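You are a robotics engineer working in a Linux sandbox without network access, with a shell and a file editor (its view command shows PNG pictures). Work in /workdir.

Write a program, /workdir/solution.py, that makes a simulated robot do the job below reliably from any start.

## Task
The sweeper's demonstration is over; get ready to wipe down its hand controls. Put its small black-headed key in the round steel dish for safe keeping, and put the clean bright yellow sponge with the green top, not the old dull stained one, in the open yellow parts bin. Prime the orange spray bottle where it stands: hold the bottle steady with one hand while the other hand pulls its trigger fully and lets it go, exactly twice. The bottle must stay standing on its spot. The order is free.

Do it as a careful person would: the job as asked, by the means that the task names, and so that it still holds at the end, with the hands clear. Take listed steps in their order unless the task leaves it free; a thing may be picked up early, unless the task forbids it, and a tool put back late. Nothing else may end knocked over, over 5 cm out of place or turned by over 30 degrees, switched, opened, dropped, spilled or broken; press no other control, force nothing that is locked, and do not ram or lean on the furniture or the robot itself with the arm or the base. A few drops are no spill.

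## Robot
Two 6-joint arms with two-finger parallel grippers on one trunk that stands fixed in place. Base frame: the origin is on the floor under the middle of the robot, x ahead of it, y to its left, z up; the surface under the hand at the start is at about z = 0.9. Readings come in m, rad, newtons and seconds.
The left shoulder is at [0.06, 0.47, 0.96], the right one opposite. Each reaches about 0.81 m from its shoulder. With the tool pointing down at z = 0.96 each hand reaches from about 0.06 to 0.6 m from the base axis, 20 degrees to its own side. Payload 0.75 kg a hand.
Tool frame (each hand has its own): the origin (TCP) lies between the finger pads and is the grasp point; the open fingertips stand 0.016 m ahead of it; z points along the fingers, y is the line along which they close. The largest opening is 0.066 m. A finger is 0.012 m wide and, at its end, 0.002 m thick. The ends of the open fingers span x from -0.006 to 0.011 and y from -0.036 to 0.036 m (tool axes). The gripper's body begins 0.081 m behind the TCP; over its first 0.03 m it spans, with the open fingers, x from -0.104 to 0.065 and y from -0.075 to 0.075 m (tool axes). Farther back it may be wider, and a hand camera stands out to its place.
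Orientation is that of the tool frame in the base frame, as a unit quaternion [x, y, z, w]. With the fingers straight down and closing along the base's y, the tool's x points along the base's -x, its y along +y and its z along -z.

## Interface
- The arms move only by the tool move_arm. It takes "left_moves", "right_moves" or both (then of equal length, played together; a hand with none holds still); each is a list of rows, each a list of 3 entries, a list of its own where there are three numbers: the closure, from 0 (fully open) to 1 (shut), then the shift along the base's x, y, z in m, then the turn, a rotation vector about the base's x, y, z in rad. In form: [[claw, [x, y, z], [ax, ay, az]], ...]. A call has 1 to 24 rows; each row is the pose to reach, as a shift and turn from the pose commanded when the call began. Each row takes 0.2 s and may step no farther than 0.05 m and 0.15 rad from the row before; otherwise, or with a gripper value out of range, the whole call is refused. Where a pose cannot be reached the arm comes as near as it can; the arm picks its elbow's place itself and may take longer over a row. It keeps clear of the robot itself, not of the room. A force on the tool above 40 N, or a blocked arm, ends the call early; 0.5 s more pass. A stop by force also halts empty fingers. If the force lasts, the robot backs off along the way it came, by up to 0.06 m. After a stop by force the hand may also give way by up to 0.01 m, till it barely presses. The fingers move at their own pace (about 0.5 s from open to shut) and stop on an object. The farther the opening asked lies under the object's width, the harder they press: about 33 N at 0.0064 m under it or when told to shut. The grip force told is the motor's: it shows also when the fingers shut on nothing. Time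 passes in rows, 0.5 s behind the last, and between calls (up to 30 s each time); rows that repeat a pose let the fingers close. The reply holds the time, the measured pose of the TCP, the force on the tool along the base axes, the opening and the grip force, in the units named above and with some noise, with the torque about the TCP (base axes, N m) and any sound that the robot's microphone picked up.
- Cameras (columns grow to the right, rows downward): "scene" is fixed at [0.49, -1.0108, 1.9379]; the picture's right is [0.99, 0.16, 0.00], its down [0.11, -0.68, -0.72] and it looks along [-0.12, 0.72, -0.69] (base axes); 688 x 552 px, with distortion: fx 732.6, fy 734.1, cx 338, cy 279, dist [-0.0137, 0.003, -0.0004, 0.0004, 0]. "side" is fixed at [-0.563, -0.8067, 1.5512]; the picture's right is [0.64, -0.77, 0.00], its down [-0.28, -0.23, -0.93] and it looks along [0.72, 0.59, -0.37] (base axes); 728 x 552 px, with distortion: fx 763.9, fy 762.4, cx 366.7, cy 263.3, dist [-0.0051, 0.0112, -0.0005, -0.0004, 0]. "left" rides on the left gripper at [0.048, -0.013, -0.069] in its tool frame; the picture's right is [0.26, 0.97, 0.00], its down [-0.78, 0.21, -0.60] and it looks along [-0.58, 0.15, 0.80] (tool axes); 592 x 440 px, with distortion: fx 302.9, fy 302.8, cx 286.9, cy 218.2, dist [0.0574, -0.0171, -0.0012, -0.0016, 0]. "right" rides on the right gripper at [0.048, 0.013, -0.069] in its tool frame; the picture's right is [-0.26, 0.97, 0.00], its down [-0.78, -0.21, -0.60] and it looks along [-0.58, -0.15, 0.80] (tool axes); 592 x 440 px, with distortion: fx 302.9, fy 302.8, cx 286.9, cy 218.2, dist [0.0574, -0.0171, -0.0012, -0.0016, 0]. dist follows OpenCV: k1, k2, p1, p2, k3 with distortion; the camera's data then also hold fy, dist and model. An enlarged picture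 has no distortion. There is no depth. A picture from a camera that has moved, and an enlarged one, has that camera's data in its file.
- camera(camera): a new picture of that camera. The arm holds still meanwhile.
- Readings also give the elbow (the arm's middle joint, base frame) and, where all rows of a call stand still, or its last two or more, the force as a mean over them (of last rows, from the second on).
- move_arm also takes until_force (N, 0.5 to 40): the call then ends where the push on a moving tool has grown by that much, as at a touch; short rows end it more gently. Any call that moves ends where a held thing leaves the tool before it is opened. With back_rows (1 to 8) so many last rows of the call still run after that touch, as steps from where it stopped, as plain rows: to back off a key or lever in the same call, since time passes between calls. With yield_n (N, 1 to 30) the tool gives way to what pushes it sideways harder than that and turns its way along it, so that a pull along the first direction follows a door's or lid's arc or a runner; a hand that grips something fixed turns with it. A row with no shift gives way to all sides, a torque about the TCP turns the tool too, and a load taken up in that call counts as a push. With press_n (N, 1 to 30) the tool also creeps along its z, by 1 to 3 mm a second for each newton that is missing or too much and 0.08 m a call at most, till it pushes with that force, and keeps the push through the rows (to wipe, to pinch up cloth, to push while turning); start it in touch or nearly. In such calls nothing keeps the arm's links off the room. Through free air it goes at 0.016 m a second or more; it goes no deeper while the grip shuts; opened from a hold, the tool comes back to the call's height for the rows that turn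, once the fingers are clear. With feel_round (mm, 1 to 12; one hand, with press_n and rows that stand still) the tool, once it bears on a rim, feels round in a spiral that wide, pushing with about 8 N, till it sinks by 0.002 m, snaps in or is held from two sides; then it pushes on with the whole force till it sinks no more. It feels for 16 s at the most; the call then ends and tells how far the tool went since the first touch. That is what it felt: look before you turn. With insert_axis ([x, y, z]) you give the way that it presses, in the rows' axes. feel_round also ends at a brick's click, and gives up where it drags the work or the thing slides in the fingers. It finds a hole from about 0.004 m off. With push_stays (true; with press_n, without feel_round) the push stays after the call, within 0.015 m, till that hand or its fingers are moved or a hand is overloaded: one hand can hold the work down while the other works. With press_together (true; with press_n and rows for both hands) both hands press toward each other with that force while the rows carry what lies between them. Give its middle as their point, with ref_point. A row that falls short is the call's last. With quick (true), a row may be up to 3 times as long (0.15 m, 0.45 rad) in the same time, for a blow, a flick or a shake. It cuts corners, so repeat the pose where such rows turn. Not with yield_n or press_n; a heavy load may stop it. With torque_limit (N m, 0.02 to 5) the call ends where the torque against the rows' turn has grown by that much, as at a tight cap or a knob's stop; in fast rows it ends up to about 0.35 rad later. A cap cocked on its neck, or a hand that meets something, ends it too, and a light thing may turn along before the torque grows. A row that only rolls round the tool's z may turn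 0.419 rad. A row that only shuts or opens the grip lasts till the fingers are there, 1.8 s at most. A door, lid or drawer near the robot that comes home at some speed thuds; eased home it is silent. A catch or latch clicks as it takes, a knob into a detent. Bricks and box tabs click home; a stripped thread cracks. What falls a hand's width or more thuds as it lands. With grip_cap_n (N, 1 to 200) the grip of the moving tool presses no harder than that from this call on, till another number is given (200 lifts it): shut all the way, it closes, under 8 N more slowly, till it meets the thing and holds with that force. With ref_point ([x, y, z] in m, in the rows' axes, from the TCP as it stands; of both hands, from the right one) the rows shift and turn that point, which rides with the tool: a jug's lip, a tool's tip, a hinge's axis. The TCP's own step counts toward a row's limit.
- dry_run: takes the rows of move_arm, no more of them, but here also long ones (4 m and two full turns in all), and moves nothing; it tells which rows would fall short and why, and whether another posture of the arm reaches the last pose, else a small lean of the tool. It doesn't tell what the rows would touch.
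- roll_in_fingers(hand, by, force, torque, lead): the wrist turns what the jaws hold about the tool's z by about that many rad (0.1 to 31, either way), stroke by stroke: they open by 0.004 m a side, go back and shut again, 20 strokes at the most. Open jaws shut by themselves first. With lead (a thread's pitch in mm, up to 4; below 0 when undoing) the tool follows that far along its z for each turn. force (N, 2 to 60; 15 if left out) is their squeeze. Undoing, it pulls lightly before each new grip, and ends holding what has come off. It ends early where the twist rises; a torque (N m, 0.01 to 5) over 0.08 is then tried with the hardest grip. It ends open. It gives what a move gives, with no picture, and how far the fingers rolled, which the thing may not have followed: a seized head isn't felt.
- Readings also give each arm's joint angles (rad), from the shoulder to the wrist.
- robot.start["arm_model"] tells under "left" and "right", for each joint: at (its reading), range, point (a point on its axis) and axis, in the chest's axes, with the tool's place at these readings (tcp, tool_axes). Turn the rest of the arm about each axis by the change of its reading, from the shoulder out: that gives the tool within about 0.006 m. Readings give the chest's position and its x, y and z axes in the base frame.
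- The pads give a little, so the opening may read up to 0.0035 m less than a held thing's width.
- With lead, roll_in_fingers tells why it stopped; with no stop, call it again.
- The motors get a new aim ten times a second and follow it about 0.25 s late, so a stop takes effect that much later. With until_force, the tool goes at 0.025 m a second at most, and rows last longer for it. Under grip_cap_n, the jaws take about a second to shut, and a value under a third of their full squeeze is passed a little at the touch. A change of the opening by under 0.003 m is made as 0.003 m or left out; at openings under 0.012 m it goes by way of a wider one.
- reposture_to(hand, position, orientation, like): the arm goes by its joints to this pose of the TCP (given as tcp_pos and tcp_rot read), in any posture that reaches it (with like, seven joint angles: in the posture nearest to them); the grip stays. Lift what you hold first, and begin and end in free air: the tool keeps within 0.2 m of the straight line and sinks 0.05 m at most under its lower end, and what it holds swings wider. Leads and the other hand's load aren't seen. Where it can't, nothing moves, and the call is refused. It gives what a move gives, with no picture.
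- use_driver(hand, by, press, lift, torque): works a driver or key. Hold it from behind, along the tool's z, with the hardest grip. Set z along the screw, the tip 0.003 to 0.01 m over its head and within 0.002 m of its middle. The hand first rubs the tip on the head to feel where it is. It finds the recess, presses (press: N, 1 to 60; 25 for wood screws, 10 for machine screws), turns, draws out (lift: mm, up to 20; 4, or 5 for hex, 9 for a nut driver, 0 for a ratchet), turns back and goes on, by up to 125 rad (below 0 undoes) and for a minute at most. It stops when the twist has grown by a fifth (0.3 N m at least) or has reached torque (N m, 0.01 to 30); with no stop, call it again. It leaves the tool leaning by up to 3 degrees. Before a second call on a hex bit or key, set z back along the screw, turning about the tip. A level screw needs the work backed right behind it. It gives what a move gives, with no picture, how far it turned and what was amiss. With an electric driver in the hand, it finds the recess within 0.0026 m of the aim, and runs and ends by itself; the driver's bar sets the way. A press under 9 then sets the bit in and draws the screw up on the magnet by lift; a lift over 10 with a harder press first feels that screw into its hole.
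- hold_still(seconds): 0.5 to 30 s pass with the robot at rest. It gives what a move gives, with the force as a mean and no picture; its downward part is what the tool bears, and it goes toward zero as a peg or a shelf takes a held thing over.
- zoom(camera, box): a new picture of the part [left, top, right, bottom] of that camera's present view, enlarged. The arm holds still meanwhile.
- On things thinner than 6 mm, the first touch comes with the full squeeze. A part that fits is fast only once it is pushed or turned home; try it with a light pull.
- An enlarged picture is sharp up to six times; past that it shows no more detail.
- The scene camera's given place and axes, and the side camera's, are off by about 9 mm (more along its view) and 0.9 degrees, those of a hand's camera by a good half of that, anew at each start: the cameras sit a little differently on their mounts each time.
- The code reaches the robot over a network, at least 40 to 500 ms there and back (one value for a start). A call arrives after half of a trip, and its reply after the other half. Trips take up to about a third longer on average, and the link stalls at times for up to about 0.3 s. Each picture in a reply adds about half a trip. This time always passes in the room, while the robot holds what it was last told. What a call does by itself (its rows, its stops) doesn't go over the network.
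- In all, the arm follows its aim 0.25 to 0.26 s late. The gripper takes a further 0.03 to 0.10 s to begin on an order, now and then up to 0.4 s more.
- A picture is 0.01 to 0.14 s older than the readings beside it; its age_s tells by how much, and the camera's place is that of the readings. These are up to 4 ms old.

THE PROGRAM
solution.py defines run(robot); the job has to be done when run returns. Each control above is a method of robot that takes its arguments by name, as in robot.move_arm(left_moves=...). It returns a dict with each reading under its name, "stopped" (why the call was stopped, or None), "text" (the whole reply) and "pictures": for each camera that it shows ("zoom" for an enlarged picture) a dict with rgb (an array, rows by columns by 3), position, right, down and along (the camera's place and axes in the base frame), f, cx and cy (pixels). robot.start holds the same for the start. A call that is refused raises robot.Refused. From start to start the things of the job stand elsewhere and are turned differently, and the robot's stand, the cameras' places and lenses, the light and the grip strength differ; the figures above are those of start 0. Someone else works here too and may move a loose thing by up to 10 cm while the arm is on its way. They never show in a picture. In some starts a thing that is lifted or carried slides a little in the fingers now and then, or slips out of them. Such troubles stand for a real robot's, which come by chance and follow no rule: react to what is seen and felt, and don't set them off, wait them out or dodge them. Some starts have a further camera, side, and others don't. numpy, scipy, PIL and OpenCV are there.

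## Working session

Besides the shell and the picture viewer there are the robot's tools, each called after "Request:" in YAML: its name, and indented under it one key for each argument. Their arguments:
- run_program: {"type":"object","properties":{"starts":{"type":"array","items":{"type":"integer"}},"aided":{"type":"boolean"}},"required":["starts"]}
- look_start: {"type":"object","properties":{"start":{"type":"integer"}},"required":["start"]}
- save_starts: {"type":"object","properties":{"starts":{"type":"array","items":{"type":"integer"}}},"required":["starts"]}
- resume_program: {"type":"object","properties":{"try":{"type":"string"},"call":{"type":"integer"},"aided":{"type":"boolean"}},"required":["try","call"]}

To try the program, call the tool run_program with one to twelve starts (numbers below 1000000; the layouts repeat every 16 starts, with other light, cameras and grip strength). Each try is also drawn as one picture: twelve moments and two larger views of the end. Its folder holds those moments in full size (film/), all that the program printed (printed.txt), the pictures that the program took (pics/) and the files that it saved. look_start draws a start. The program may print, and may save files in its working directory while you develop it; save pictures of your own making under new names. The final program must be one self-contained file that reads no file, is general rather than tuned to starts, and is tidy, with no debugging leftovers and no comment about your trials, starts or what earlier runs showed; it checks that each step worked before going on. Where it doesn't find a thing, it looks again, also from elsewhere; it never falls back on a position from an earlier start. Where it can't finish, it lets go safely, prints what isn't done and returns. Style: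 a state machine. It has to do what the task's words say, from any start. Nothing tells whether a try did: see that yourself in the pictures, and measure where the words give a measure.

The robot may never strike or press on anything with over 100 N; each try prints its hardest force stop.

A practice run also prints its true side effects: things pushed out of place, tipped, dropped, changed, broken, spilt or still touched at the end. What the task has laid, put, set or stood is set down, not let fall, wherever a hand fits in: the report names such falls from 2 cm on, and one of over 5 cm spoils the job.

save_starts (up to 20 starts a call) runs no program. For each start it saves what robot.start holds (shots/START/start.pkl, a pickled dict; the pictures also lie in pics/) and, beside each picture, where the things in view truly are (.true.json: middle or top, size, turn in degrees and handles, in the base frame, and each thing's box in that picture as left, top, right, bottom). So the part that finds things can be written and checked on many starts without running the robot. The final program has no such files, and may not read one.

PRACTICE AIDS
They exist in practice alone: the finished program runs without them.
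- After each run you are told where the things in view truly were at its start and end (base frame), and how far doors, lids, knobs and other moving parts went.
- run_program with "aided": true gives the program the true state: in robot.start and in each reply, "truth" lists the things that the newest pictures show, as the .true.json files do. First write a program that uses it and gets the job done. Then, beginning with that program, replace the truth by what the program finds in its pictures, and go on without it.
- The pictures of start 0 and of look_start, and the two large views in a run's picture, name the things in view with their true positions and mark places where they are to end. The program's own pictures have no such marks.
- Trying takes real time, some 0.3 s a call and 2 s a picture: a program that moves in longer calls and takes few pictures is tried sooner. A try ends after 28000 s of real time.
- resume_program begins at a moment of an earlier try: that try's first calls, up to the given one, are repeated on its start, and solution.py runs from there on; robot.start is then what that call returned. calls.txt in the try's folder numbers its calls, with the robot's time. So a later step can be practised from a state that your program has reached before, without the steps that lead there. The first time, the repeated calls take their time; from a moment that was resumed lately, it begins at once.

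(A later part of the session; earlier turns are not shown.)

```bash
cd /workdir && ls -la . src dev runs && cat build.sh
```

```text
.:
total 80
drwxr-xr-x  8 agent agent  4096 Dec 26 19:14 .
drwxr-xr-x 22 root  root   4096 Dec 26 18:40 ..
-rwxr-xr-x  1 agent agent    84 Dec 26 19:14 build.sh
drwxr-xr-x  3 agent agent  4096 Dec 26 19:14 dev
-rw-r--r--  1 agent agent   514 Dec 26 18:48 mont.py
drwxr-xr-x  2 agent agent  4096 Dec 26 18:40 pics
drwxr-xr-x  9 agent agent  4096 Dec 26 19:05 runs
drwxr-xr-x 18 agent agent  4096 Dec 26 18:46 shots
-rw-r--r--  1 agent agent 31364 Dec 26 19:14 solution.py
drwxr-xr-x  2 agent agent  4096 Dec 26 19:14 src
drwxr-xr-x  3 agent agent  4096 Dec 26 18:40 start0
-rw-r--r--  1 agent agent   602 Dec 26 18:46 summ.py

dev:
total 84
drwxr-xr-x 3 agent agent  4096 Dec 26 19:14 .
drwxr-xr-x 8 agent agent  4096 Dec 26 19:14 ..
drwxr-xr-x 2 agent agent  4096 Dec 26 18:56 __pycache__
-rw-r--r-- 1 agent agent  3322 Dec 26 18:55 core.py
-rw-r--r-- 1 agent agent  2285 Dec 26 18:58 errs.py
-rw-r--r-- 1 agent agent  3391 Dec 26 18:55 fitbottle.py
-rw-r--r-- 1 agent agent  2967 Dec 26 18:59 fitfinger.py
-rw-r--r-- 1 agent agent  3602 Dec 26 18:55 kin.py
-rw-r--r-- 1 agent agent  1373 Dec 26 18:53 rect.py
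-rw-r--r-- 1 agent agent  1281 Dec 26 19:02 shapes.py
-rw-r--r-- 1 agent agent 31364 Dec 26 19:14 sol.py
-rw-r--r-- 1 agent agent  1235 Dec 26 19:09 sysid.py
-rw-r--r-- 1 agent agent  1326 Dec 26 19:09 sysid2.py
-rw-r--r-- 1 agent agent  2027 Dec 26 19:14 tvis.py

runs:
total 36
drwxr-xr-x 9 agent agent 4096 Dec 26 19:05 .
drwxr-xr-x 8 agent agent 4096 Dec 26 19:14 ..
drwxr-xr-x 4 agent agent 4096 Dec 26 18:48 002_start8
drwxr-xr-x 4 agent agent 4096 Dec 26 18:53 003_start13
drwxr-xr-x 4 agent agent 4096 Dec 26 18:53 003_start2
drwxr-xr-x 4 agent agent 4096 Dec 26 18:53 003_start8
drwxr-xr-x 4 agent agent 4096 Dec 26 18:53 003_start9
drwxr-xr-x 4 agent agent 4096 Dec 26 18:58 004_start8
drwxr-xr-x 4 agent agent 4096 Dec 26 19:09 005_start8

src:
total 44
drwxr-xr-x 2 agent agent  4096 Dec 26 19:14 .
drwxr-xr-x 8 agent agent  4096 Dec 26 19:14 ..
-rw-r--r-- 1 agent agent  5849 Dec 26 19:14 10_geometry.py
-rw-r--r-- 1 agent agent  3395 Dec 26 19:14 20_robot.py
-rw-r--r-- 1 agent agent 19605 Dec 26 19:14 30_vision.py
-rw-r--r-- 1 agent agent  2515 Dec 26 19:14 40_things.py
#!/bin/bash
cd /workdir; cat src/[0-9]*.py > solution.py; cp solution.py dev/sol.py
```

```bash
cd /workdir && cat src/10_geometry.py src/20_robot.py
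```

```text
"""Put the key in the steel dish and the clean sponge in the yellow bin, and prime the orange spray bottle.

Things are found by fitting their known shapes to the outlines of their colours in the pictures. The fixed
cameras give a rough map; every grasp is then steered by the hand's own camera, which is first calibrated
on the fingers that it sees. The trigger is pulled by squeezing it against the bottle's collar while the
other hand holds the neck. The job itself is the state machine in class Job.
"""
import itertools
from dataclasses import dataclass

import cv2
import numpy as np
from scipy.ndimage import distance_transform_edt
from scipy.spatial import ConvexHull
from scipy.spatial.transform import Rotation

MM = 0.001
DEG = np.pi / 180
UP = np.array([0.0, 0.0, 1.0])
TABLE_Z = 0.9
WORK_ZONE = ((0.2, 0.8), (-0.65, 0.65))


# ---------------------------------------------------------------- geometry

def turn(vector):
    return Rotation.from_rotvec(vector).as_matrix()


def turn_vector(matrix):
    return Rotation.from_matrix(matrix).as_rotvec()


def about(axis, angle):
    """Rotations about the x, y or z axis (0, 1, 2) by one angle or an array of them."""
    angle = np.asarray(angle, float)
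    i, j = (axis + 1) % 3, (axis + 2) % 3
    matrix = np.zeros(angle.shape + (3, 3))
    matrix[..., axis, axis] = 1
    matrix[..., i, i] = matrix[..., j, j] = np.cos(angle)
    matrix[..., j, i] = np.sin(angle)
    matrix[..., i, j] = -np.sin(angle)
    return matrix


def frame(rotation=np.eye(3), origin=(0, 0, 0)):
    rotation, origin = np.asarray(rotation), np.asarray(origin)
    pose = np.zeros(np.broadcast_shapes(rotation.shape[:-2], origin.shape[:-1]) + (4, 4))
    pose[..., :3, :3], pose[..., :3, 3], pose[..., 3, 3] = rotation, origin, 1
    return pose


def inverse(pose):
    back = np.swapaxes(pose[..., :3, :3], -1, -2)
    return frame(back, -(back @ pose[..., :3, 3:])[..., 0])


def carry(pose, points):
    """Points (n, 3) given in the frame of each pose, in the outer frame."""
    return points @ np.swapaxes(pose[..., :3, :3], -1, -2) + pose[..., None, :3, 3]


def shifted(pose, shift):
    return frame(pose[..., :3, :3], pose[..., :3, 3] + shift)


def backed(pose, distance):
    """A tool pose drawn back along its fingers."""
    return shifted(pose, -distance * pose[..., :3, 2])


def standing(spot):
    """The frame of a thing that stands on the table at spot = (x, y, yaw)."""
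    return frame(about(2, spot[2]), [spot[0], spot[1], TABLE_Z])


def wrap(angle, period=2 * np.pi):
    return (angle + period / 2) % period - period / 2


def ramp(value, zero, one):
    return np.clip((value - zero) / (one - zero), 0, 1)


def grid(*axes):
    """All combinations of the given values, as one array for each axis."""
    return [a.ravel() for a in np.meshgrid(*axes, indexing='ij')]


# ---------------------------------------------------------------- solids: lists of convex parts, given in mm

def box(xs, ys, zs):
    return MM * np.array(list(itertools.product(xs, ys, zs)), float)


def oval(half_x, half_y, z, squareness=2.0):
    angle = np.linspace(0, 2 * np.pi, 32, endpoint=False)
    unit = np.column_stack([np.cos(angle), np.sin(angle)])
    rim = np.sign(unit) * abs(unit) ** (2 / squareness) * [half_x, half_y]
    return MM * np.column_stack([rim, np.full(len(rim), z)])


def drum(radius, low, high):
    return np.vstack([oval(radius, radius, low), oval(radius, radius, high)])


def slab(profile, half_width):
    """A side profile of (x, z) corners, with a width along y."""
    return np.vstack([box([x], (-half_width, half_width), [z]) for x, z in profile])


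def plate(half_profile, low, high):
    """A top view of (x, y) corners, mirrored in y, with a height."""
    return np.vstack([box([x], (-y, y), (low, high)) for x, y in half_profile])


def rounded(half_x, half_y, radius, low, high):
    arc = np.linspace(0, np.pi / 2, 5)
    corners = [(side * (half_x - radius + radius * np.cos(a)), half_y - radius + radius * np.sin(a))
               for side in (-1, 1) for a in arc]
    return plate(corners, low, high)


def skin(parts, spacing):
    """Points spread over the surface of a solid."""
    points = []
    for part in parts:
        for corners in part[ConvexHull(part).simplices]:
            n = int(np.linalg.norm(corners - np.roll(corners, 1, 0), axis=1).max() / spacing * 1.5) + 1
            a, b = grid(np.arange(n + 1), np.arange(n + 1))
            points.append(np.column_stack([a, b, n - a - b])[a + b <= n] / n @ corners)
    points = np.vstack([np.vstack(parts)] + points)
    return points[np.unique(np.round(points / spacing), axis=0, return_index=True)[1]]


class Field:
    """The signed distance to a solid, looked up in a grid."""

    def __init__(self, parts, cell, pad=0.05):
        corners = np.vstack(parts)
        self.cell, self.low = cell, corners.min(0) - pad
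        self.size = np.ceil((corners.max(0) + pad - self.low) / cell).astype(int)
        inside = np.zeros(self.size, bool)
        for part in parts:
            first = ((part.min(0) - self.low) / cell).astype(int) - 1
            last = ((part.max(0) - self.low) / cell).astype(int) + 2
            index = np.column_stack(grid(*map(np.arange, first, last)))
            for plane in ConvexHull(part).equations:
                index = index[(self.low + index * cell) @ plane[:3] + plane[3] < cell / 2]
            inside[tuple(index.T)] = True
        self.distance = (cell * (distance_transform_edt(~inside) - distance_transform_edt(inside))).astype(np.float32)

    def __call__(self, points):
        index = np.rint((points - self.low) / self.cell).astype(np.int32)
        near = np.clip(index, 0, self.size - 1)
        beyond = self.cell * abs(index - near).max(-1)
        return self.distance[near[..., 0], near[..., 1], near[..., 2]] + 0.7 * beyond


# ---------------------------------------------------------------- the arms: kinematics and shape

SHOULDER = {'left': np.array([0.06, 0.47, 0.96]), 'right': np.array([0.06, -0.47, 0.96])}
JOINT_SIGNS = {'left': np.array([-1, 1, 1, -1, 1, -1]), 'right': np.ones(6)}
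UPPER_ARM = np.array([0.05955, 0.0, 0.3])
FOREARM = 0.3
WRIST_TO_TCP = 0.1997
TOOL_AXES = np.array([[0.0, 0, 1], [0, 1, 0], [-1, 0, 0]])
JOINT_LOW = np.array([-2.0, -1.6, 0.25, -2.5, 0.2, -2.9])
JOINT_HIGH = np.array([2.0, 1.15, 2.9, 2.5, 2.1, 2.9])
REST = np.array([0.0, -0.45, 1.45, 0.0, 1.75, 0.0])
FULL_OPENING = 0.066
FINGERTIP = np.array([0.0025, 0.0, 0.016])


def tool_turn(azimuth, dip, roll=0.0):
    """The fingers point along the azimuth, dipped below level; with no roll they close level."""
    return about(2, azimuth) @ about(1, dip) @ about(0, roll) @ TOOL_AXES


def forward(side, joints):
    """The frames of the tool and of the forearm."""
    waist, shoulder, elbow, roll, pitch, spin = np.moveaxis(joints, -1, 0)
    elbow_at = SHOULDER[side] + about(2, waist) @ about(1, shoulder) @ UPPER_ARM
    forearm = about(2, waist) @ about(1, shoulder + elbow - np.pi / 2)
    tool = forearm @ about(0, roll) @ about(1, pitch) @ about(0, spin) @ TOOL_AXES
    tcp = elbow_at + FOREARM * forearm[..., 0] + WRIST_TO_TCP * tool[..., 2]
    return frame(tool, tcp), frame(forearm, elbow_at)


def solve(side, tool):
    """The joints (elbow up, wrist bent forward) for tool poses, and the radians they have to spare."""
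    wrist = tool[..., :3, 3] - WRIST_TO_TCP * tool[..., :3, 2] - SHOULDER[side]
    reach, upper = np.linalg.norm(wrist, axis=-1), np.linalg.norm(UPPER_ARM)
    rise = np.arcsin(wrist[..., 2] / reach)
    at_shoulder = np.arccos(np.clip((upper ** 2 + reach ** 2 - FOREARM ** 2) / (2 * upper * reach), -1, 1))
    at_wrist = np.arccos(np.clip((FOREARM ** 2 + reach ** 2 - upper ** 2) / (2 * FOREARM * reach), -1, 1))
    waist = np.arctan2(wrist[..., 1], wrist[..., 0])
    shoulder = np.pi / 2 - rise - at_shoulder - np.arctan2(UPPER_ARM[0], UPPER_ARM[2])
    forearm = about(2, waist) @ about(1, at_wrist - rise)
    m = np.swapaxes(forearm, -1, -2) @ tool[..., :3, :3] @ TOOL_AXES.T
    joints = np.stack([waist, shoulder, at_wrist - rise + np.pi / 2 - shoulder,
                       np.arctan2(m[..., 1, 0], -m[..., 2, 0]), np.arccos(np.clip(m[..., 0, 0], -1, 1)),
                       np.arctan2(m[..., 0, 1], m[..., 0, 2])], -1)
    return joints, np.minimum(joints - JOINT_LOW, JOINT_HIGH - joints).min(-1)


FINGER_END = np.vstack([box((-2.4, 7.3), (0.3, 2), [16]), box((-15.2, 15.2), (3.7, 17.9), [-21.6])])
FINGER_MIDDLE = np.vstack([FINGER_END[4:], box((-27, 24), (6, 32), [-53])])
FINGER_ROOT = np.vstack([FINGER_MIDDLE[4:], box((-22, 22), (1, 33), [-62]), box((-20, 20), (1, 30), [-80])])
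HAND_BODY = [box((-24, 24), (-75, 75), (-106, -79)),
             box((-30, 30), (-32, 32), (-140, -106)),
             slab([(-61, -110), (-98, -92), (-108, -118), (-72, -138)], 22),
             box((-62, -30), (-14, 14), (-138, -116)),
             slab([(24, -90), (44, -80), (54, -68), (67, -81), (55, -95), (24, -98)], 24),
             drum(36, -220, -140)]
FOREARM_BODY = [box((0, 300), (-30, 30), (-25, 35))]


def fingers(opening, sections=(FINGER_END, FINGER_MIDDLE, FINGER_ROOT)):
    return [(part + [0, opening / 2, 0]) * [1, side, 1] for side in (1, -1) for part in sections]
```

```bash
cd /workdir && cat src/30_vision.py src/40_things.py
```

```text
# ---------------------------------------------------------------- pictures

class View:
    """A picture freed of distortion, with its camera's frame.

    Height and lean of the camera (z shift, x and y turns about the pivot) are uncertain by `doubt`, a
    covariance; every thing that is seen to stand on the table corrects them.
    """

    def __init__(self, picture):
        self.f, self.centre = picture['f'], np.array([picture['cx'], picture['cy']])
        rgb = np.ascontiguousarray(picture['rgb'])
        self.size = np.array(rgb.shape[1::-1])
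        if picture.get('dist') is not None:
            lens = np.array([[self.f, 0, self.centre[0]], [0, picture.get('fy', self.f), self.centre[1]], [0, 0, 1]])
            pinhole = lens.copy()
            pinhole[1, 1] = self.f
            maps = cv2.initUndistortRectifyMap(lens, np.asarray(picture['dist'], float), None, pinhole,
                                               rgb.shape[1::-1], cv2.CV_32FC1)
            rgb = cv2.remap(rgb, *maps, cv2.INTER_LINEAR, borderMode=cv2.BORDER_REPLICATE)
        self.rgb = cv2.GaussianBlur(rgb.astype(np.float32) + 1, (0, 0), 0.8)
        axes = np.column_stack([picture['right'], picture['down'], picture['along']])
        self.pose = frame(Rotation.from_matrix(axes).as_matrix(), picture['position'])
        self.pivot = self.pose[:3, 3].copy()
        self.doubt = np.diag([5 * MM, 0.3 * DEG, 0.3 * DEG]) ** 2
        self.blocked = np.zeros(rgb.shape[:2], np.uint8)
        self.colours = {}

    def project(self, points, pose=None):
        local = carry(inverse(self.pose if pose is None else pose), points)
        return self.centre + self.f * local[:, :2] / np.maximum(local[:, 2:], 0.01)

    def depth(self, point):
        return (point - self.pose[:3, 3]) @ self.pose[:3, 2]

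    def on_level(self, pixel, z):
        """Where the pixel's ray comes down to the height z; None if it doesn't."""
        ray = self.pose[:3, :3] @ np.append((pixel - self.centre) / self.f, 1)
        length = (z - self.pose[2, 3]) / ray[2]
        return self.pose[:3, 3] + length * ray if length > 0 else None

    def shows(self, point):
        pixel = self.project(point[None])[0]
        return self.depth(point) > 0 and (pixel > 0).all() and (pixel < self.size - 1).all() and \
            not self.blocked[int(pixel[1]), int(pixel[0])]

    def block(self, parts, rim=5):
        """Marks what a solid (in the base frame) hides."""
        mask = np.zeros_like(self.blocked)
        for part in parts:
            fill(mask, self.project(part))
        self.blocked |= cv2.dilate(mask, np.ones((2 * rim + 1, 2 * rim + 1), np.uint8))

    def colour(self, test):
        if test not in self.colours:
            self.colours[test] = test(*np.moveaxis(self.rgb, -1, 0)).astype(np.float32)
        return self.colours[test]

    def correction(self, error):
        return frame(turn([error[1], error[2], 0]), self.pivot + error[0] * UP) @ frame(origin=-self.pivot)


def fill(image, pixels, value=1):
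    hull = cv2.convexHull(np.clip(pixels, -4000, 4000).astype(np.float32))
    cv2.fillConvexPoly(image, np.rint(hull * 8).astype(np.int32), value, shift=3)


def sample(image, pixels):
    pixels = pixels.astype(np.float32)
    return cv2.remap(image, pixels[..., 0], pixels[..., 1], cv2.INTER_LINEAR, borderMode=cv2.BORDER_REPLICATE)


def saturation(r, g, b):
    high, low = np.maximum(np.maximum(r, g), b), np.minimum(np.minimum(r, g), b)
    return (high - low) / (high + low + 20)


def wood(r, g, b):
    return (abs(g / r - 0.78) < 0.1) & (abs(b / g - 0.7) < 0.13) & (r > 60)


def of_wood(values, r, g, b, usual):
    """The median of the values over the table top's pixels."""
    top = wood(r, g, b)
    return np.median(values[top]) if top.mean() > 0.03 else usual


def orange(r, g, b):
    return ramp(g / r, 0.67, 0.57) * ramp(g / r, 0.2, 0.28) * ramp(b / r, 0.5, 0.38) * ramp(r, 25, 50)


def yellow(r, g, b):
    return ramp(g / r, 0.62, 0.7) * ramp(g / r, 1.1, 1.0) * ramp(b / g, 0.56, 0.44) * ramp(r, 30, 50)


def green(r, g, b):
    return ramp(g / r, 1.1, 1.35) * ramp(g / b, 1.1, 1.3) * ramp(g, 20, 35)


def blue(r, g, b):
    return ramp(b / r, 1.6, 2.2) * ramp(b / g, 1.25, 1.5) * ramp(b, 25, 45)


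def dark(r, g, b):
    return ramp(np.maximum(np.maximum(r, g), b), 90, 35)


def unseen(r, g, b):
    """Black may be a part of the robot, so it says nothing on what lies behind it."""
    return (np.maximum(np.maximum(r, g), b) < 62) & (saturation(r, g, b) < 0.13)


def grey(r, g, b):
    level = saturation(r, g, b)
    return ramp(level / of_wood(level, r, g, b, 0.25), 0.7, 0.35)


def steel(r, g, b):
    return grey(r, g, b) * ramp(g, 30, 50)


def black(r, g, b):
    return ramp(r / of_wood(r, r, g, b, 150), 0.7, 0.5) * ramp(saturation(r, g, b), 0.2, 0.12)


# ---------------------------------------------------------------- fitting shapes to pictures

def outline(view, camera, parts, covers=(), spacing=4.0):
    """Points on the edge of a solid's silhouette, their outward normals, and which of them are in sight."""
    hulls = []
    for part in (*parts, *covers):
        pixels = np.clip(view.project(part, camera), -4000, 4000)
        order = cv2.convexHull(pixels.astype(np.float32), returnPoints=False)[:, 0]
        sides = np.roll(pixels[order], -1, 0) - pixels[order]
        lengths = np.linalg.norm(sides, axis=1) + 1e-9
        hulls.append((part[order], pixels[order], lengths, sides[:, ::-1] * [1, -1] / lengths[:, None]))
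    points, normals = [], []
    for k, (corners, _, lengths, outward) in enumerate(hulls[:len(parts)]):
        ends = np.cumsum(lengths)
        along = np.arange(spacing / 2, ends[-1], spacing)
        side = np.searchsorted(ends, along)
        share = ((ends[side] - along) / lengths[side])[:, None]
        spots = corners[side] * share + np.roll(corners, -1, 0)[side] * (1 - share)
        beside = view.project(spots, camera) + 1.5 * outward[side]
        free = np.ones(len(spots), bool)
        for _, pixels, _, others in hulls[:k] + hulls[k + 1:]:
            free &= (beside @ others.T - (pixels * others).sum(1)).max(1) > 0
        points.append(spots[free])
        normals.append(outward[side][free])
    points, normals = np.vstack(points), np.vstack(normals)
    pixels = view.project(points, camera)
    within = ((pixels > 4) & (pixels < view.size - 5)).all(1)
    index = np.clip(pixels, 0, view.size - 1).astype(int)
    return points, normals, within & (view.blocked[index[:, 1], index[:, 0]] == 0)


def nearest_edges(view, colour, pixels, normals, reach):
    """How far out along each normal the colour ends, and whether it clearly ends there."""
    steps = np.arange(-reach - 2, reach + 2.1, 0.5 if reach < 10 else 1.0)
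    width = 4 if reach < 10 else 3
    line = pixels[:, None] + steps[:, None] * normals[:, None]
    sums = np.cumsum(np.pad(sample(view.colour(colour), line), ((0, 0), (1, 0))), 1)
    drop = (2 * sums[:, width:-width] - sums[:, :-2 * width] - sums[:, 2 * width:]) / width
    places = (steps[width - 1:-width] + steps[width:len(steps) - width + 1]) / 2
    best = (drop * (1 - 0.4 * abs(places) / reach)).argmax(1)
    offset, clear = places[best], drop[np.arange(len(best)), best] > 0.3
    edge = pixels + offset[:, None] * normals
    clear &= sample(view.blocked, (edge + 2 * normals)[None])[0] == 0
    if reach < 6:
        across = sample(view.rgb, edge[:, None] + np.linspace(-3, 3, 13)[:, None] * normals[:, None])
        change = across[:, 0] - across[:, -1]
        share = ((across - across[:, -1:]) @ change[..., None])[..., 0] / ((change ** 2).sum(1)[:, None] + 1)
        offset = offset + np.clip(np.clip(share, 0, 1).sum(1) / 2 - 3.25, -1.5, 1.5)
    return offset, clear


def pixel_gradient(view, camera, points, normals):
    """The shift in pixels along each normal for a metre's shift of its point."""
    local = carry(inverse(camera), points)
    slope = np.column_stack([normals, -(normals * local[:, :2]).sum(1) / local[:, 2]])
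    return view.f / local[:, 2:] * slope @ camera[:3, :3].T


def robust_step(slopes, misses, noise, spread, prior, off_prior):
    """One Gauss-Newton step that discounts misses beyond the spread; gives it and its information matrix."""
    step, information = np.zeros(len(prior)), prior
    for width in (3 * spread, 1.5 * spread, spread, spread):
        weights = 1 / (1 + ((misses - slopes @ step) / width) ** 2) ** 2 / noise ** 2
        information = slopes.T * weights @ slopes + prior
        step = np.linalg.solve(information, slopes.T @ (weights * misses) - prior @ off_prior)
    return step, information


@dataclass
class Shape:
    """A thing as it rests on the table, in its own frame."""
    colour: object          # the colour of the parts
    parts: list
    middle: float           # the height of the middle of those parts
    period: float           # it looks the same after this turn; 0 if it is round
    covers: tuple = ()      # parts of other colours
    marker: object = None   # the colour by which it is first spotted, if that is another one
    least_fill: float = 0.8
    least_score: float = 0.6


@dataclass
class Sighting:
    shape: Shape
    spot: np.ndarray        # x, y, yaw
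    error: np.ndarray       # of the camera's height and lean
    doubt: np.ndarray       # what remains uncertain of that error
    score: float            # how much of the outline in sight lies on an edge of the right colour
    seen: float             # how much of the outline is in sight
    spread: float           # the uncertainty of the place


def stencil(view, camera, parts, covers, scale, corner, size):
    """A solid's silhouette (1) and a band around it (-1), in a scaled window of the picture."""
    inside, covered = np.zeros(size[::-1], np.uint8), np.zeros(size[::-1], np.uint8)
    for image, solid in ((inside, parts), (covered, covers)):
        for part in solid:
            fill(image, (view.project(part, camera) - corner + 0.5) * scale - 0.5)
    band = cv2.dilate(inside, cv2.getStructuringElement(cv2.MORPH_ELLIPSE, (11, 11)))
    return (2.0 * inside - band).astype(np.float32) * (1 - covered)


def window(view, image, scale, corner, size):
    """The same window of an image; 0 outside the picture."""
    image = cv2.GaussianBlur(image, (0, 0), 0.4 / scale) if scale < 0.8 else image
    matrix = np.column_stack([scale * np.eye(2), (0.5 - corner) * scale - 0.5])
    return cv2.warpAffine(image, matrix, tuple(size))


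def evidence(view, shape):
    """1 where the picture has the shape's colour, -1 where it has another, 0 where it can't tell."""
    value = 2 * view.colour(shape.colour) - 1
    if shape.marker is not black:
        value = np.where((value < 0) & (view.colour(unseen) > 0), -0.15, value)
    return (value * (1 - view.blocked)).astype(np.float32)


def placed(shape, spot):
    pose = standing(spot)
    return [carry(pose, part) for part in shape.parts], [carry(pose, part) for part in shape.covers]


def rough_matches(view, shape, xy, yaws, radius):
    """For each yaw, the shift of the silhouette in the picture that suits best: (merit, spot, shift)."""
    depth = view.depth(np.append(xy, TABLE_Z + shape.middle))
    solids = [placed(shape, [*xy, yaw]) for yaw in yaws]
    pixels = view.project(np.vstack([np.vstack(parts) for parts, _ in solids]))
    slack = min(radius * view.f / max(depth, 0.05), 150)
    low, high = np.maximum(pixels.min(0), -slack), np.minimum(pixels.max(0), view.size + slack)
    if (high - low < 4).any():
        return []
    scale = min(1.5, 60 / np.sqrt(np.prod(high - low)))
    corner, size, pad = low - 6 / scale, ((high - low) * scale).astype(int) + 12, int(slack * scale) + 1
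    field = window(view, evidence(view, shape), scale, corner - pad / scale, size + 2 * pad)
    away = np.hypot(*np.mgrid[-pad:pad + 1, -pad:pad + 1]) / pad
    matches = []
    for yaw, (parts, covers) in zip(yaws, solids):
        pattern = stencil(view, view.pose, parts, covers, scale, corner, size)
        merit = cv2.matchTemplate(field, pattern, cv2.TM_CCORR) / (abs(pattern).sum() + 1) - 0.03 * away ** 2
        row, column = np.unravel_index(merit.argmax(), merit.shape)
        matches.append((merit[row, column], np.array([*xy, yaw]), (np.array([column, row]) - pad) / scale))
    return matches


def fit(view, shape, spot, shift, leeway):
    """Pulls the shape's outline onto the picture's edges; leeway is how far x, y and yaw may be off."""
    start = np.concatenate([spot, np.zeros(3)])
    state = start.copy()
    prior = np.diag(np.concatenate([np.asarray(leeway, float) ** -2, np.zeros(3)]))
    prior[3:, 3:] = np.linalg.inv(view.doubt)
    extent = min(np.ptp(view.project(np.vstack(placed(shape, spot)[0])), axis=0).max(), 400)
    spacing = np.clip(extent / 40, 1.5, 5)
    for reach in (None, *np.maximum(extent * np.array([0.09, 0.07, 0.05, 0.03, 0.02]), 3), 4, 3, 3):
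        camera = view.correction(state[3:]) @ view.pose
        parts, covers = placed(shape, state)
        points, normals, in_sight = outline(view, camera, parts, covers, spacing)
        if reach is None:
            misses, clear, spread = normals @ shift, carry(inverse(camera), points)[:, 2] > 0.03, 100
            clear &= (abs(view.project(points) + shift - view.size / 2) < view.size / 2).all(1)
        else:
            points, normals, seen = points[in_sight], normals[in_sight], in_sight.mean()
            if len(points) < 12:
                return None
            pixels = view.project(points, camera)
            misses, clear = nearest_edges(view, shape.colour, pixels, normals, reach)
            spread = max(reach / 2.5, 1.5)
        if clear.sum() < 10:
            return None
        slope = pixel_gradient(view, camera, points, normals)
        slopes = np.column_stack([slope[:, :2], np.cross(points - np.append(state[:2], 0), slope)[:, 2],
                                  -slope[:, 2], -np.cross(points - view.pivot, slope)[:, :2]])
        pixels_a_mm = np.median(np.linalg.norm(slope, axis=1)) * MM
        noise = np.hypot(2.5, 1.2 * pixels_a_mm) * (1 + (30 if reach is None else reach) / 8)
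        step, information = robust_step(slopes[clear], misses[clear], noise, spread, prior, state - start)
        state += step
    on_edge = clear & (abs(misses - slopes @ step) < np.hypot(1.5, 0.6 * pixels_a_mm))
    inner = sample(view.colour(shape.colour), (pixels - 2.5 * normals)[None])[0]
    hidden = (sample(view.colour(unseen), (pixels - 2.5 * normals)[None])[0] > 0.5) & (inner < 0.5) & ~on_edge
    seen *= 1 - hidden.mean()
    silhouette = np.zeros_like(view.blocked)
    for part in parts:
        fill(silhouette, view.project(part, camera))
    for part in covers:
        fill(silhouette, view.project(part, camera), 0)
    known = (silhouette > 0) & (view.blocked == 0)
    coloured = view.colour(shape.colour)[known] > 0.5
    filled = coloured.sum() / ((coloured | (view.colour(unseen)[known] == 0)).sum() + 1)
    strain = state[3:] @ prior[3:, 3:] @ state[3:]
    score = on_edge.sum() / (len(hidden) - hidden.sum() + 1) * min(1, filled / shape.least_fill) ** 2
    covariance = np.linalg.inv(information)
    return Sighting(shape, state[:3], state[3:], covariance[3:, 3:], score - 0.01 * max(0, strain - 9), seen,
                    np.sqrt(np.trace(covariance[:2, :2])))


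def match(view, shape, xy, radius, yaw=None):
    """The best fit of the shape near a place, at any yaw or near the given one; None if there is none."""
    if not shape.period:
        yaws, leeway = [0.0], 1e-3
    elif yaw is None:
        yaws, leeway = np.arange(0, shape.period, 15 * DEG), 0.3
    else:
        yaws, leeway = [yaw], 0.12
    matches = rough_matches(view, shape, np.asarray(xy[:2]), yaws, radius)
    tried, best = [], None
    for merit, spot, shift in sorted(matches, key=lambda m: -m[0]):
        if len(tried) < 4 and merit > 0.05 and all(abs(wrap(spot[2] - t, shape.period)) > 0.6 for t in tried):
            tried.append(spot[2])
            sighting = fit(view, shape, spot, shift, (radius, radius, leeway))
            if sighting and (best is None or worth(sighting) > worth(best)):
                best = sighting
    return best


def worth(sighting):
    return sighting.score * min(1.0, 0.4 + sighting.seen)


def candidates(view, shape):
    """Places in the work zone with a patch of the shape's colour and about its size, the likeliest first."""
    mask = ((view.colour(shape.marker or shape.colour) > 0.5) & (view.blocked == 0)).astype(np.uint8)
    mask = cv2.morphologyEx(mask, cv2.MORPH_OPEN, np.ones((3, 3), np.uint8))
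    _, _, stats, centres = cv2.connectedComponentsWithStats(mask)
    found = []
    for area, centre in zip(stats[1:, cv2.CC_STAT_AREA], centres[1:]):
        place = view.on_level(centre, TABLE_Z + shape.middle) if area >= 12 else None
        if place is not None and all(low - 0.05 < v < high + 0.05 for v, (low, high) in zip(place, WORK_ZONE)):
            pixels = view.project(np.vstack(placed(shape, [*place[:2], 0.8])[0])).astype(np.float32)
            share = area / (cv2.contourArea(cv2.convexHull(pixels)) + 1)
            if 0.15 < share < (1.6 if shape.marker else 4):
                found.append((abs(np.log(share / 0.8)), place))
    return [place for _, place in sorted(found, key=lambda f: f[0])[:6]]


def accepted(sighting, least_seen=0.5):
    return sighting is not None and sighting.score >= sighting.shape.least_score and sighting.seen >= least_seen


def search(view, shape):
    """The best sighting of the shape anywhere in the picture."""
    radius = 0.45 * np.ptp(np.vstack(shape.parts), axis=0).max()
    sightings = [match(view, shape, place, radius) for place in candidates(view, shape)]
    sightings = [s for s in sightings if s and all(low < v < high for v, (low, high) in zip(s.spot, WORK_ZONE))]
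    return max(sightings, key=worth, default=None)


def fit_mount(views, openings):
    """The frame of a hand's camera in the tool frame, from pictures of the fingers (views in the tool frame)."""
    given = views[0].pose
    prior = np.diag(np.array([6 * MM] * 3 + [0.35 * DEG] * 3) ** -2)
    best_support, best_camera = 0.0, None
    starts = [np.zeros(3)] + [sign * 8 * MM * axis for axis in np.eye(3) for sign in (1, -1)]
    for start in starts:
        state = np.concatenate([start, np.zeros(3)])
        for reach in (45, 35, 25, 15, 9, 5, 4, 3):
            camera = frame(turn(state[3:]) @ given[:3, :3], given[:3, 3] + state[:3])
            slopes, misses, count = [], [], 0
            for view, opening in zip(views, openings):
                points, normals, in_sight = outline(view, camera, fingers(opening, [FINGER_END]))
                keep = in_sight & (points[:, 2] > FINGER_END[:, 2].min() + MM)
                points, normals = points[keep], normals[keep]
                offset, clear = nearest_edges(view, dark, view.project(points, camera), normals, reach)
                slope = pixel_gradient(view, camera, points, normals)
                slopes.append(-np.hstack([slope, np.cross(points - camera[:3, 3], slope)])[clear])
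                misses.append(offset[clear])
                count += len(points)
            misses = np.concatenate(misses)
            state += robust_step(np.vstack(slopes), misses, 2 + reach / 4, max(reach / 2.5, 1), prior, state)[0]
        support = (abs(misses) < 1.2).sum() / count
        if support > best_support:
            best_support, best_camera = support, frame(turn(state[3:]) @ given[:3, :3], given[:3, 3] + state[:3])
        if support > 0.8:
            break
    return best_camera, best_support


# ---------------------------------------------------------------- the things

# The bottle: the origin lies under its neck, and x points out of the nozzle.
BOTTLE_RINGS = [oval(50.1, 27.1, 0, 2.6), oval(53.7, 28, 8, 2.6), oval(53.6, 28.6, 100, 2.6),
                oval(47.3, 25.8, 116, 2.6), oval(30.8, 21.3, 147, 2.5), oval(15.5, 15.9, 177),
                oval(13.6, 13.6, 186), oval(13.6, 13.6, 208.6)]
BOTTLE_BODY = [np.vstack(BOTTLE_RINGS[:4])] + [np.vstack(BOTTLE_RINGS[k:k + 2]) for k in range(3, 7)]
COLLAR = [drum(16.5, 208.6, 226.2), drum(10.7, 226.2, 240)]
TRIGGER = [slab([(31.2, 246), (40.6, 247), (39.6, 220.6), (47.2, 220.6)], 6.2),
           slab([(38.8, 201.6), (43.9, 201.6), (39.6, 220.6), (47.2, 220.6)], 6.2)]
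TRIGGER_PIVOT = np.array([36, 0, 248]) * MM
TRIGGER_TRAVEL = 20 * DEG
NOZZLE = [box((45, 58), (-7.4, 7.4), (252.8, 267.8))]
SPRAY_HEAD = (slab([(45, 250), (45, 268), (42, 270), (-24, 267), (-31, 262), (-35, 245), (-16, 238), (14, 240)], 12.5),
              slab([(-31, 262), (-39.5, 232), (-34, 226.5), (-16, 238)], 12.5))
BOTTLE = Shape(orange, BOTTLE_BODY + COLLAR + TRIGGER + NOZZLE, 0.1, 2 * np.pi, SPRAY_HEAD, least_fill=0.5)
OTHER_BOTTLE = Shape(blue, BOTTLE_BODY, 0.1, np.pi, least_fill=0.5, least_score=0.45)

# The key: the origin lies under the widest part of its head, and x points along the blade.
KEY_HEAD = plate([(-12, 8), (-11, 10.8), (-8, 12.6), (7, 12.6), (17.5, 5.5)], 0, 6)
KEY_BLADE = [box((17.5, 21.5), (-5, 5), (2, 4)), plate([(21.5, 3), (34, 3), (37.5, 0.3)], 2, 4)]
KEY = Shape(grey, [KEY_HEAD] + KEY_BLADE, 0.004, 2 * np.pi, marker=black)

DISH = Shape(steel, [drum(73, 40, 42)], 0.041, 0, least_score=0.5)
DISH_RIM_Z = TABLE_Z + 0.042

SPONGE_SIZE = np.array([96, 65, 32]) * MM
SPONGE = Shape(green, [rounded(47.5, 32, 8, 24, 31), rounded(46.5, 31, 7, 31, 32)], 0.03, np.pi)

# The bin: x points out of its low front.
BIN_WALLS = [np.vstack([box((-117.5, 117.5), (side * 71, side * 75), [125]),
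                        box((-114, 114), (side * 68, side * 71), [0])]) for side in (-1, 1)]
BIN_WALLS += [np.vstack([box((-117.5, -113), (-75, 75), [125]), box((-114, -111), (-71, 71), [0])]),
              np.vstack([box((112, 116), (-73, 73), [65]), box((111, 114), (-71, 71), [0])]),
              box((-114, 114), (-71, 71), (0, 4)), box((-117, -102), (-73, 73), (112, 121)),
              box((114, 117.5), (-74, -63), (65, 125)), box((114, 117.5), (63, 74), (65, 125))]
BIN = Shape(yellow, BIN_WALLS, 0.065, 2 * np.pi)
BIN_RIM_Z = TABLE_Z + 0.125
```

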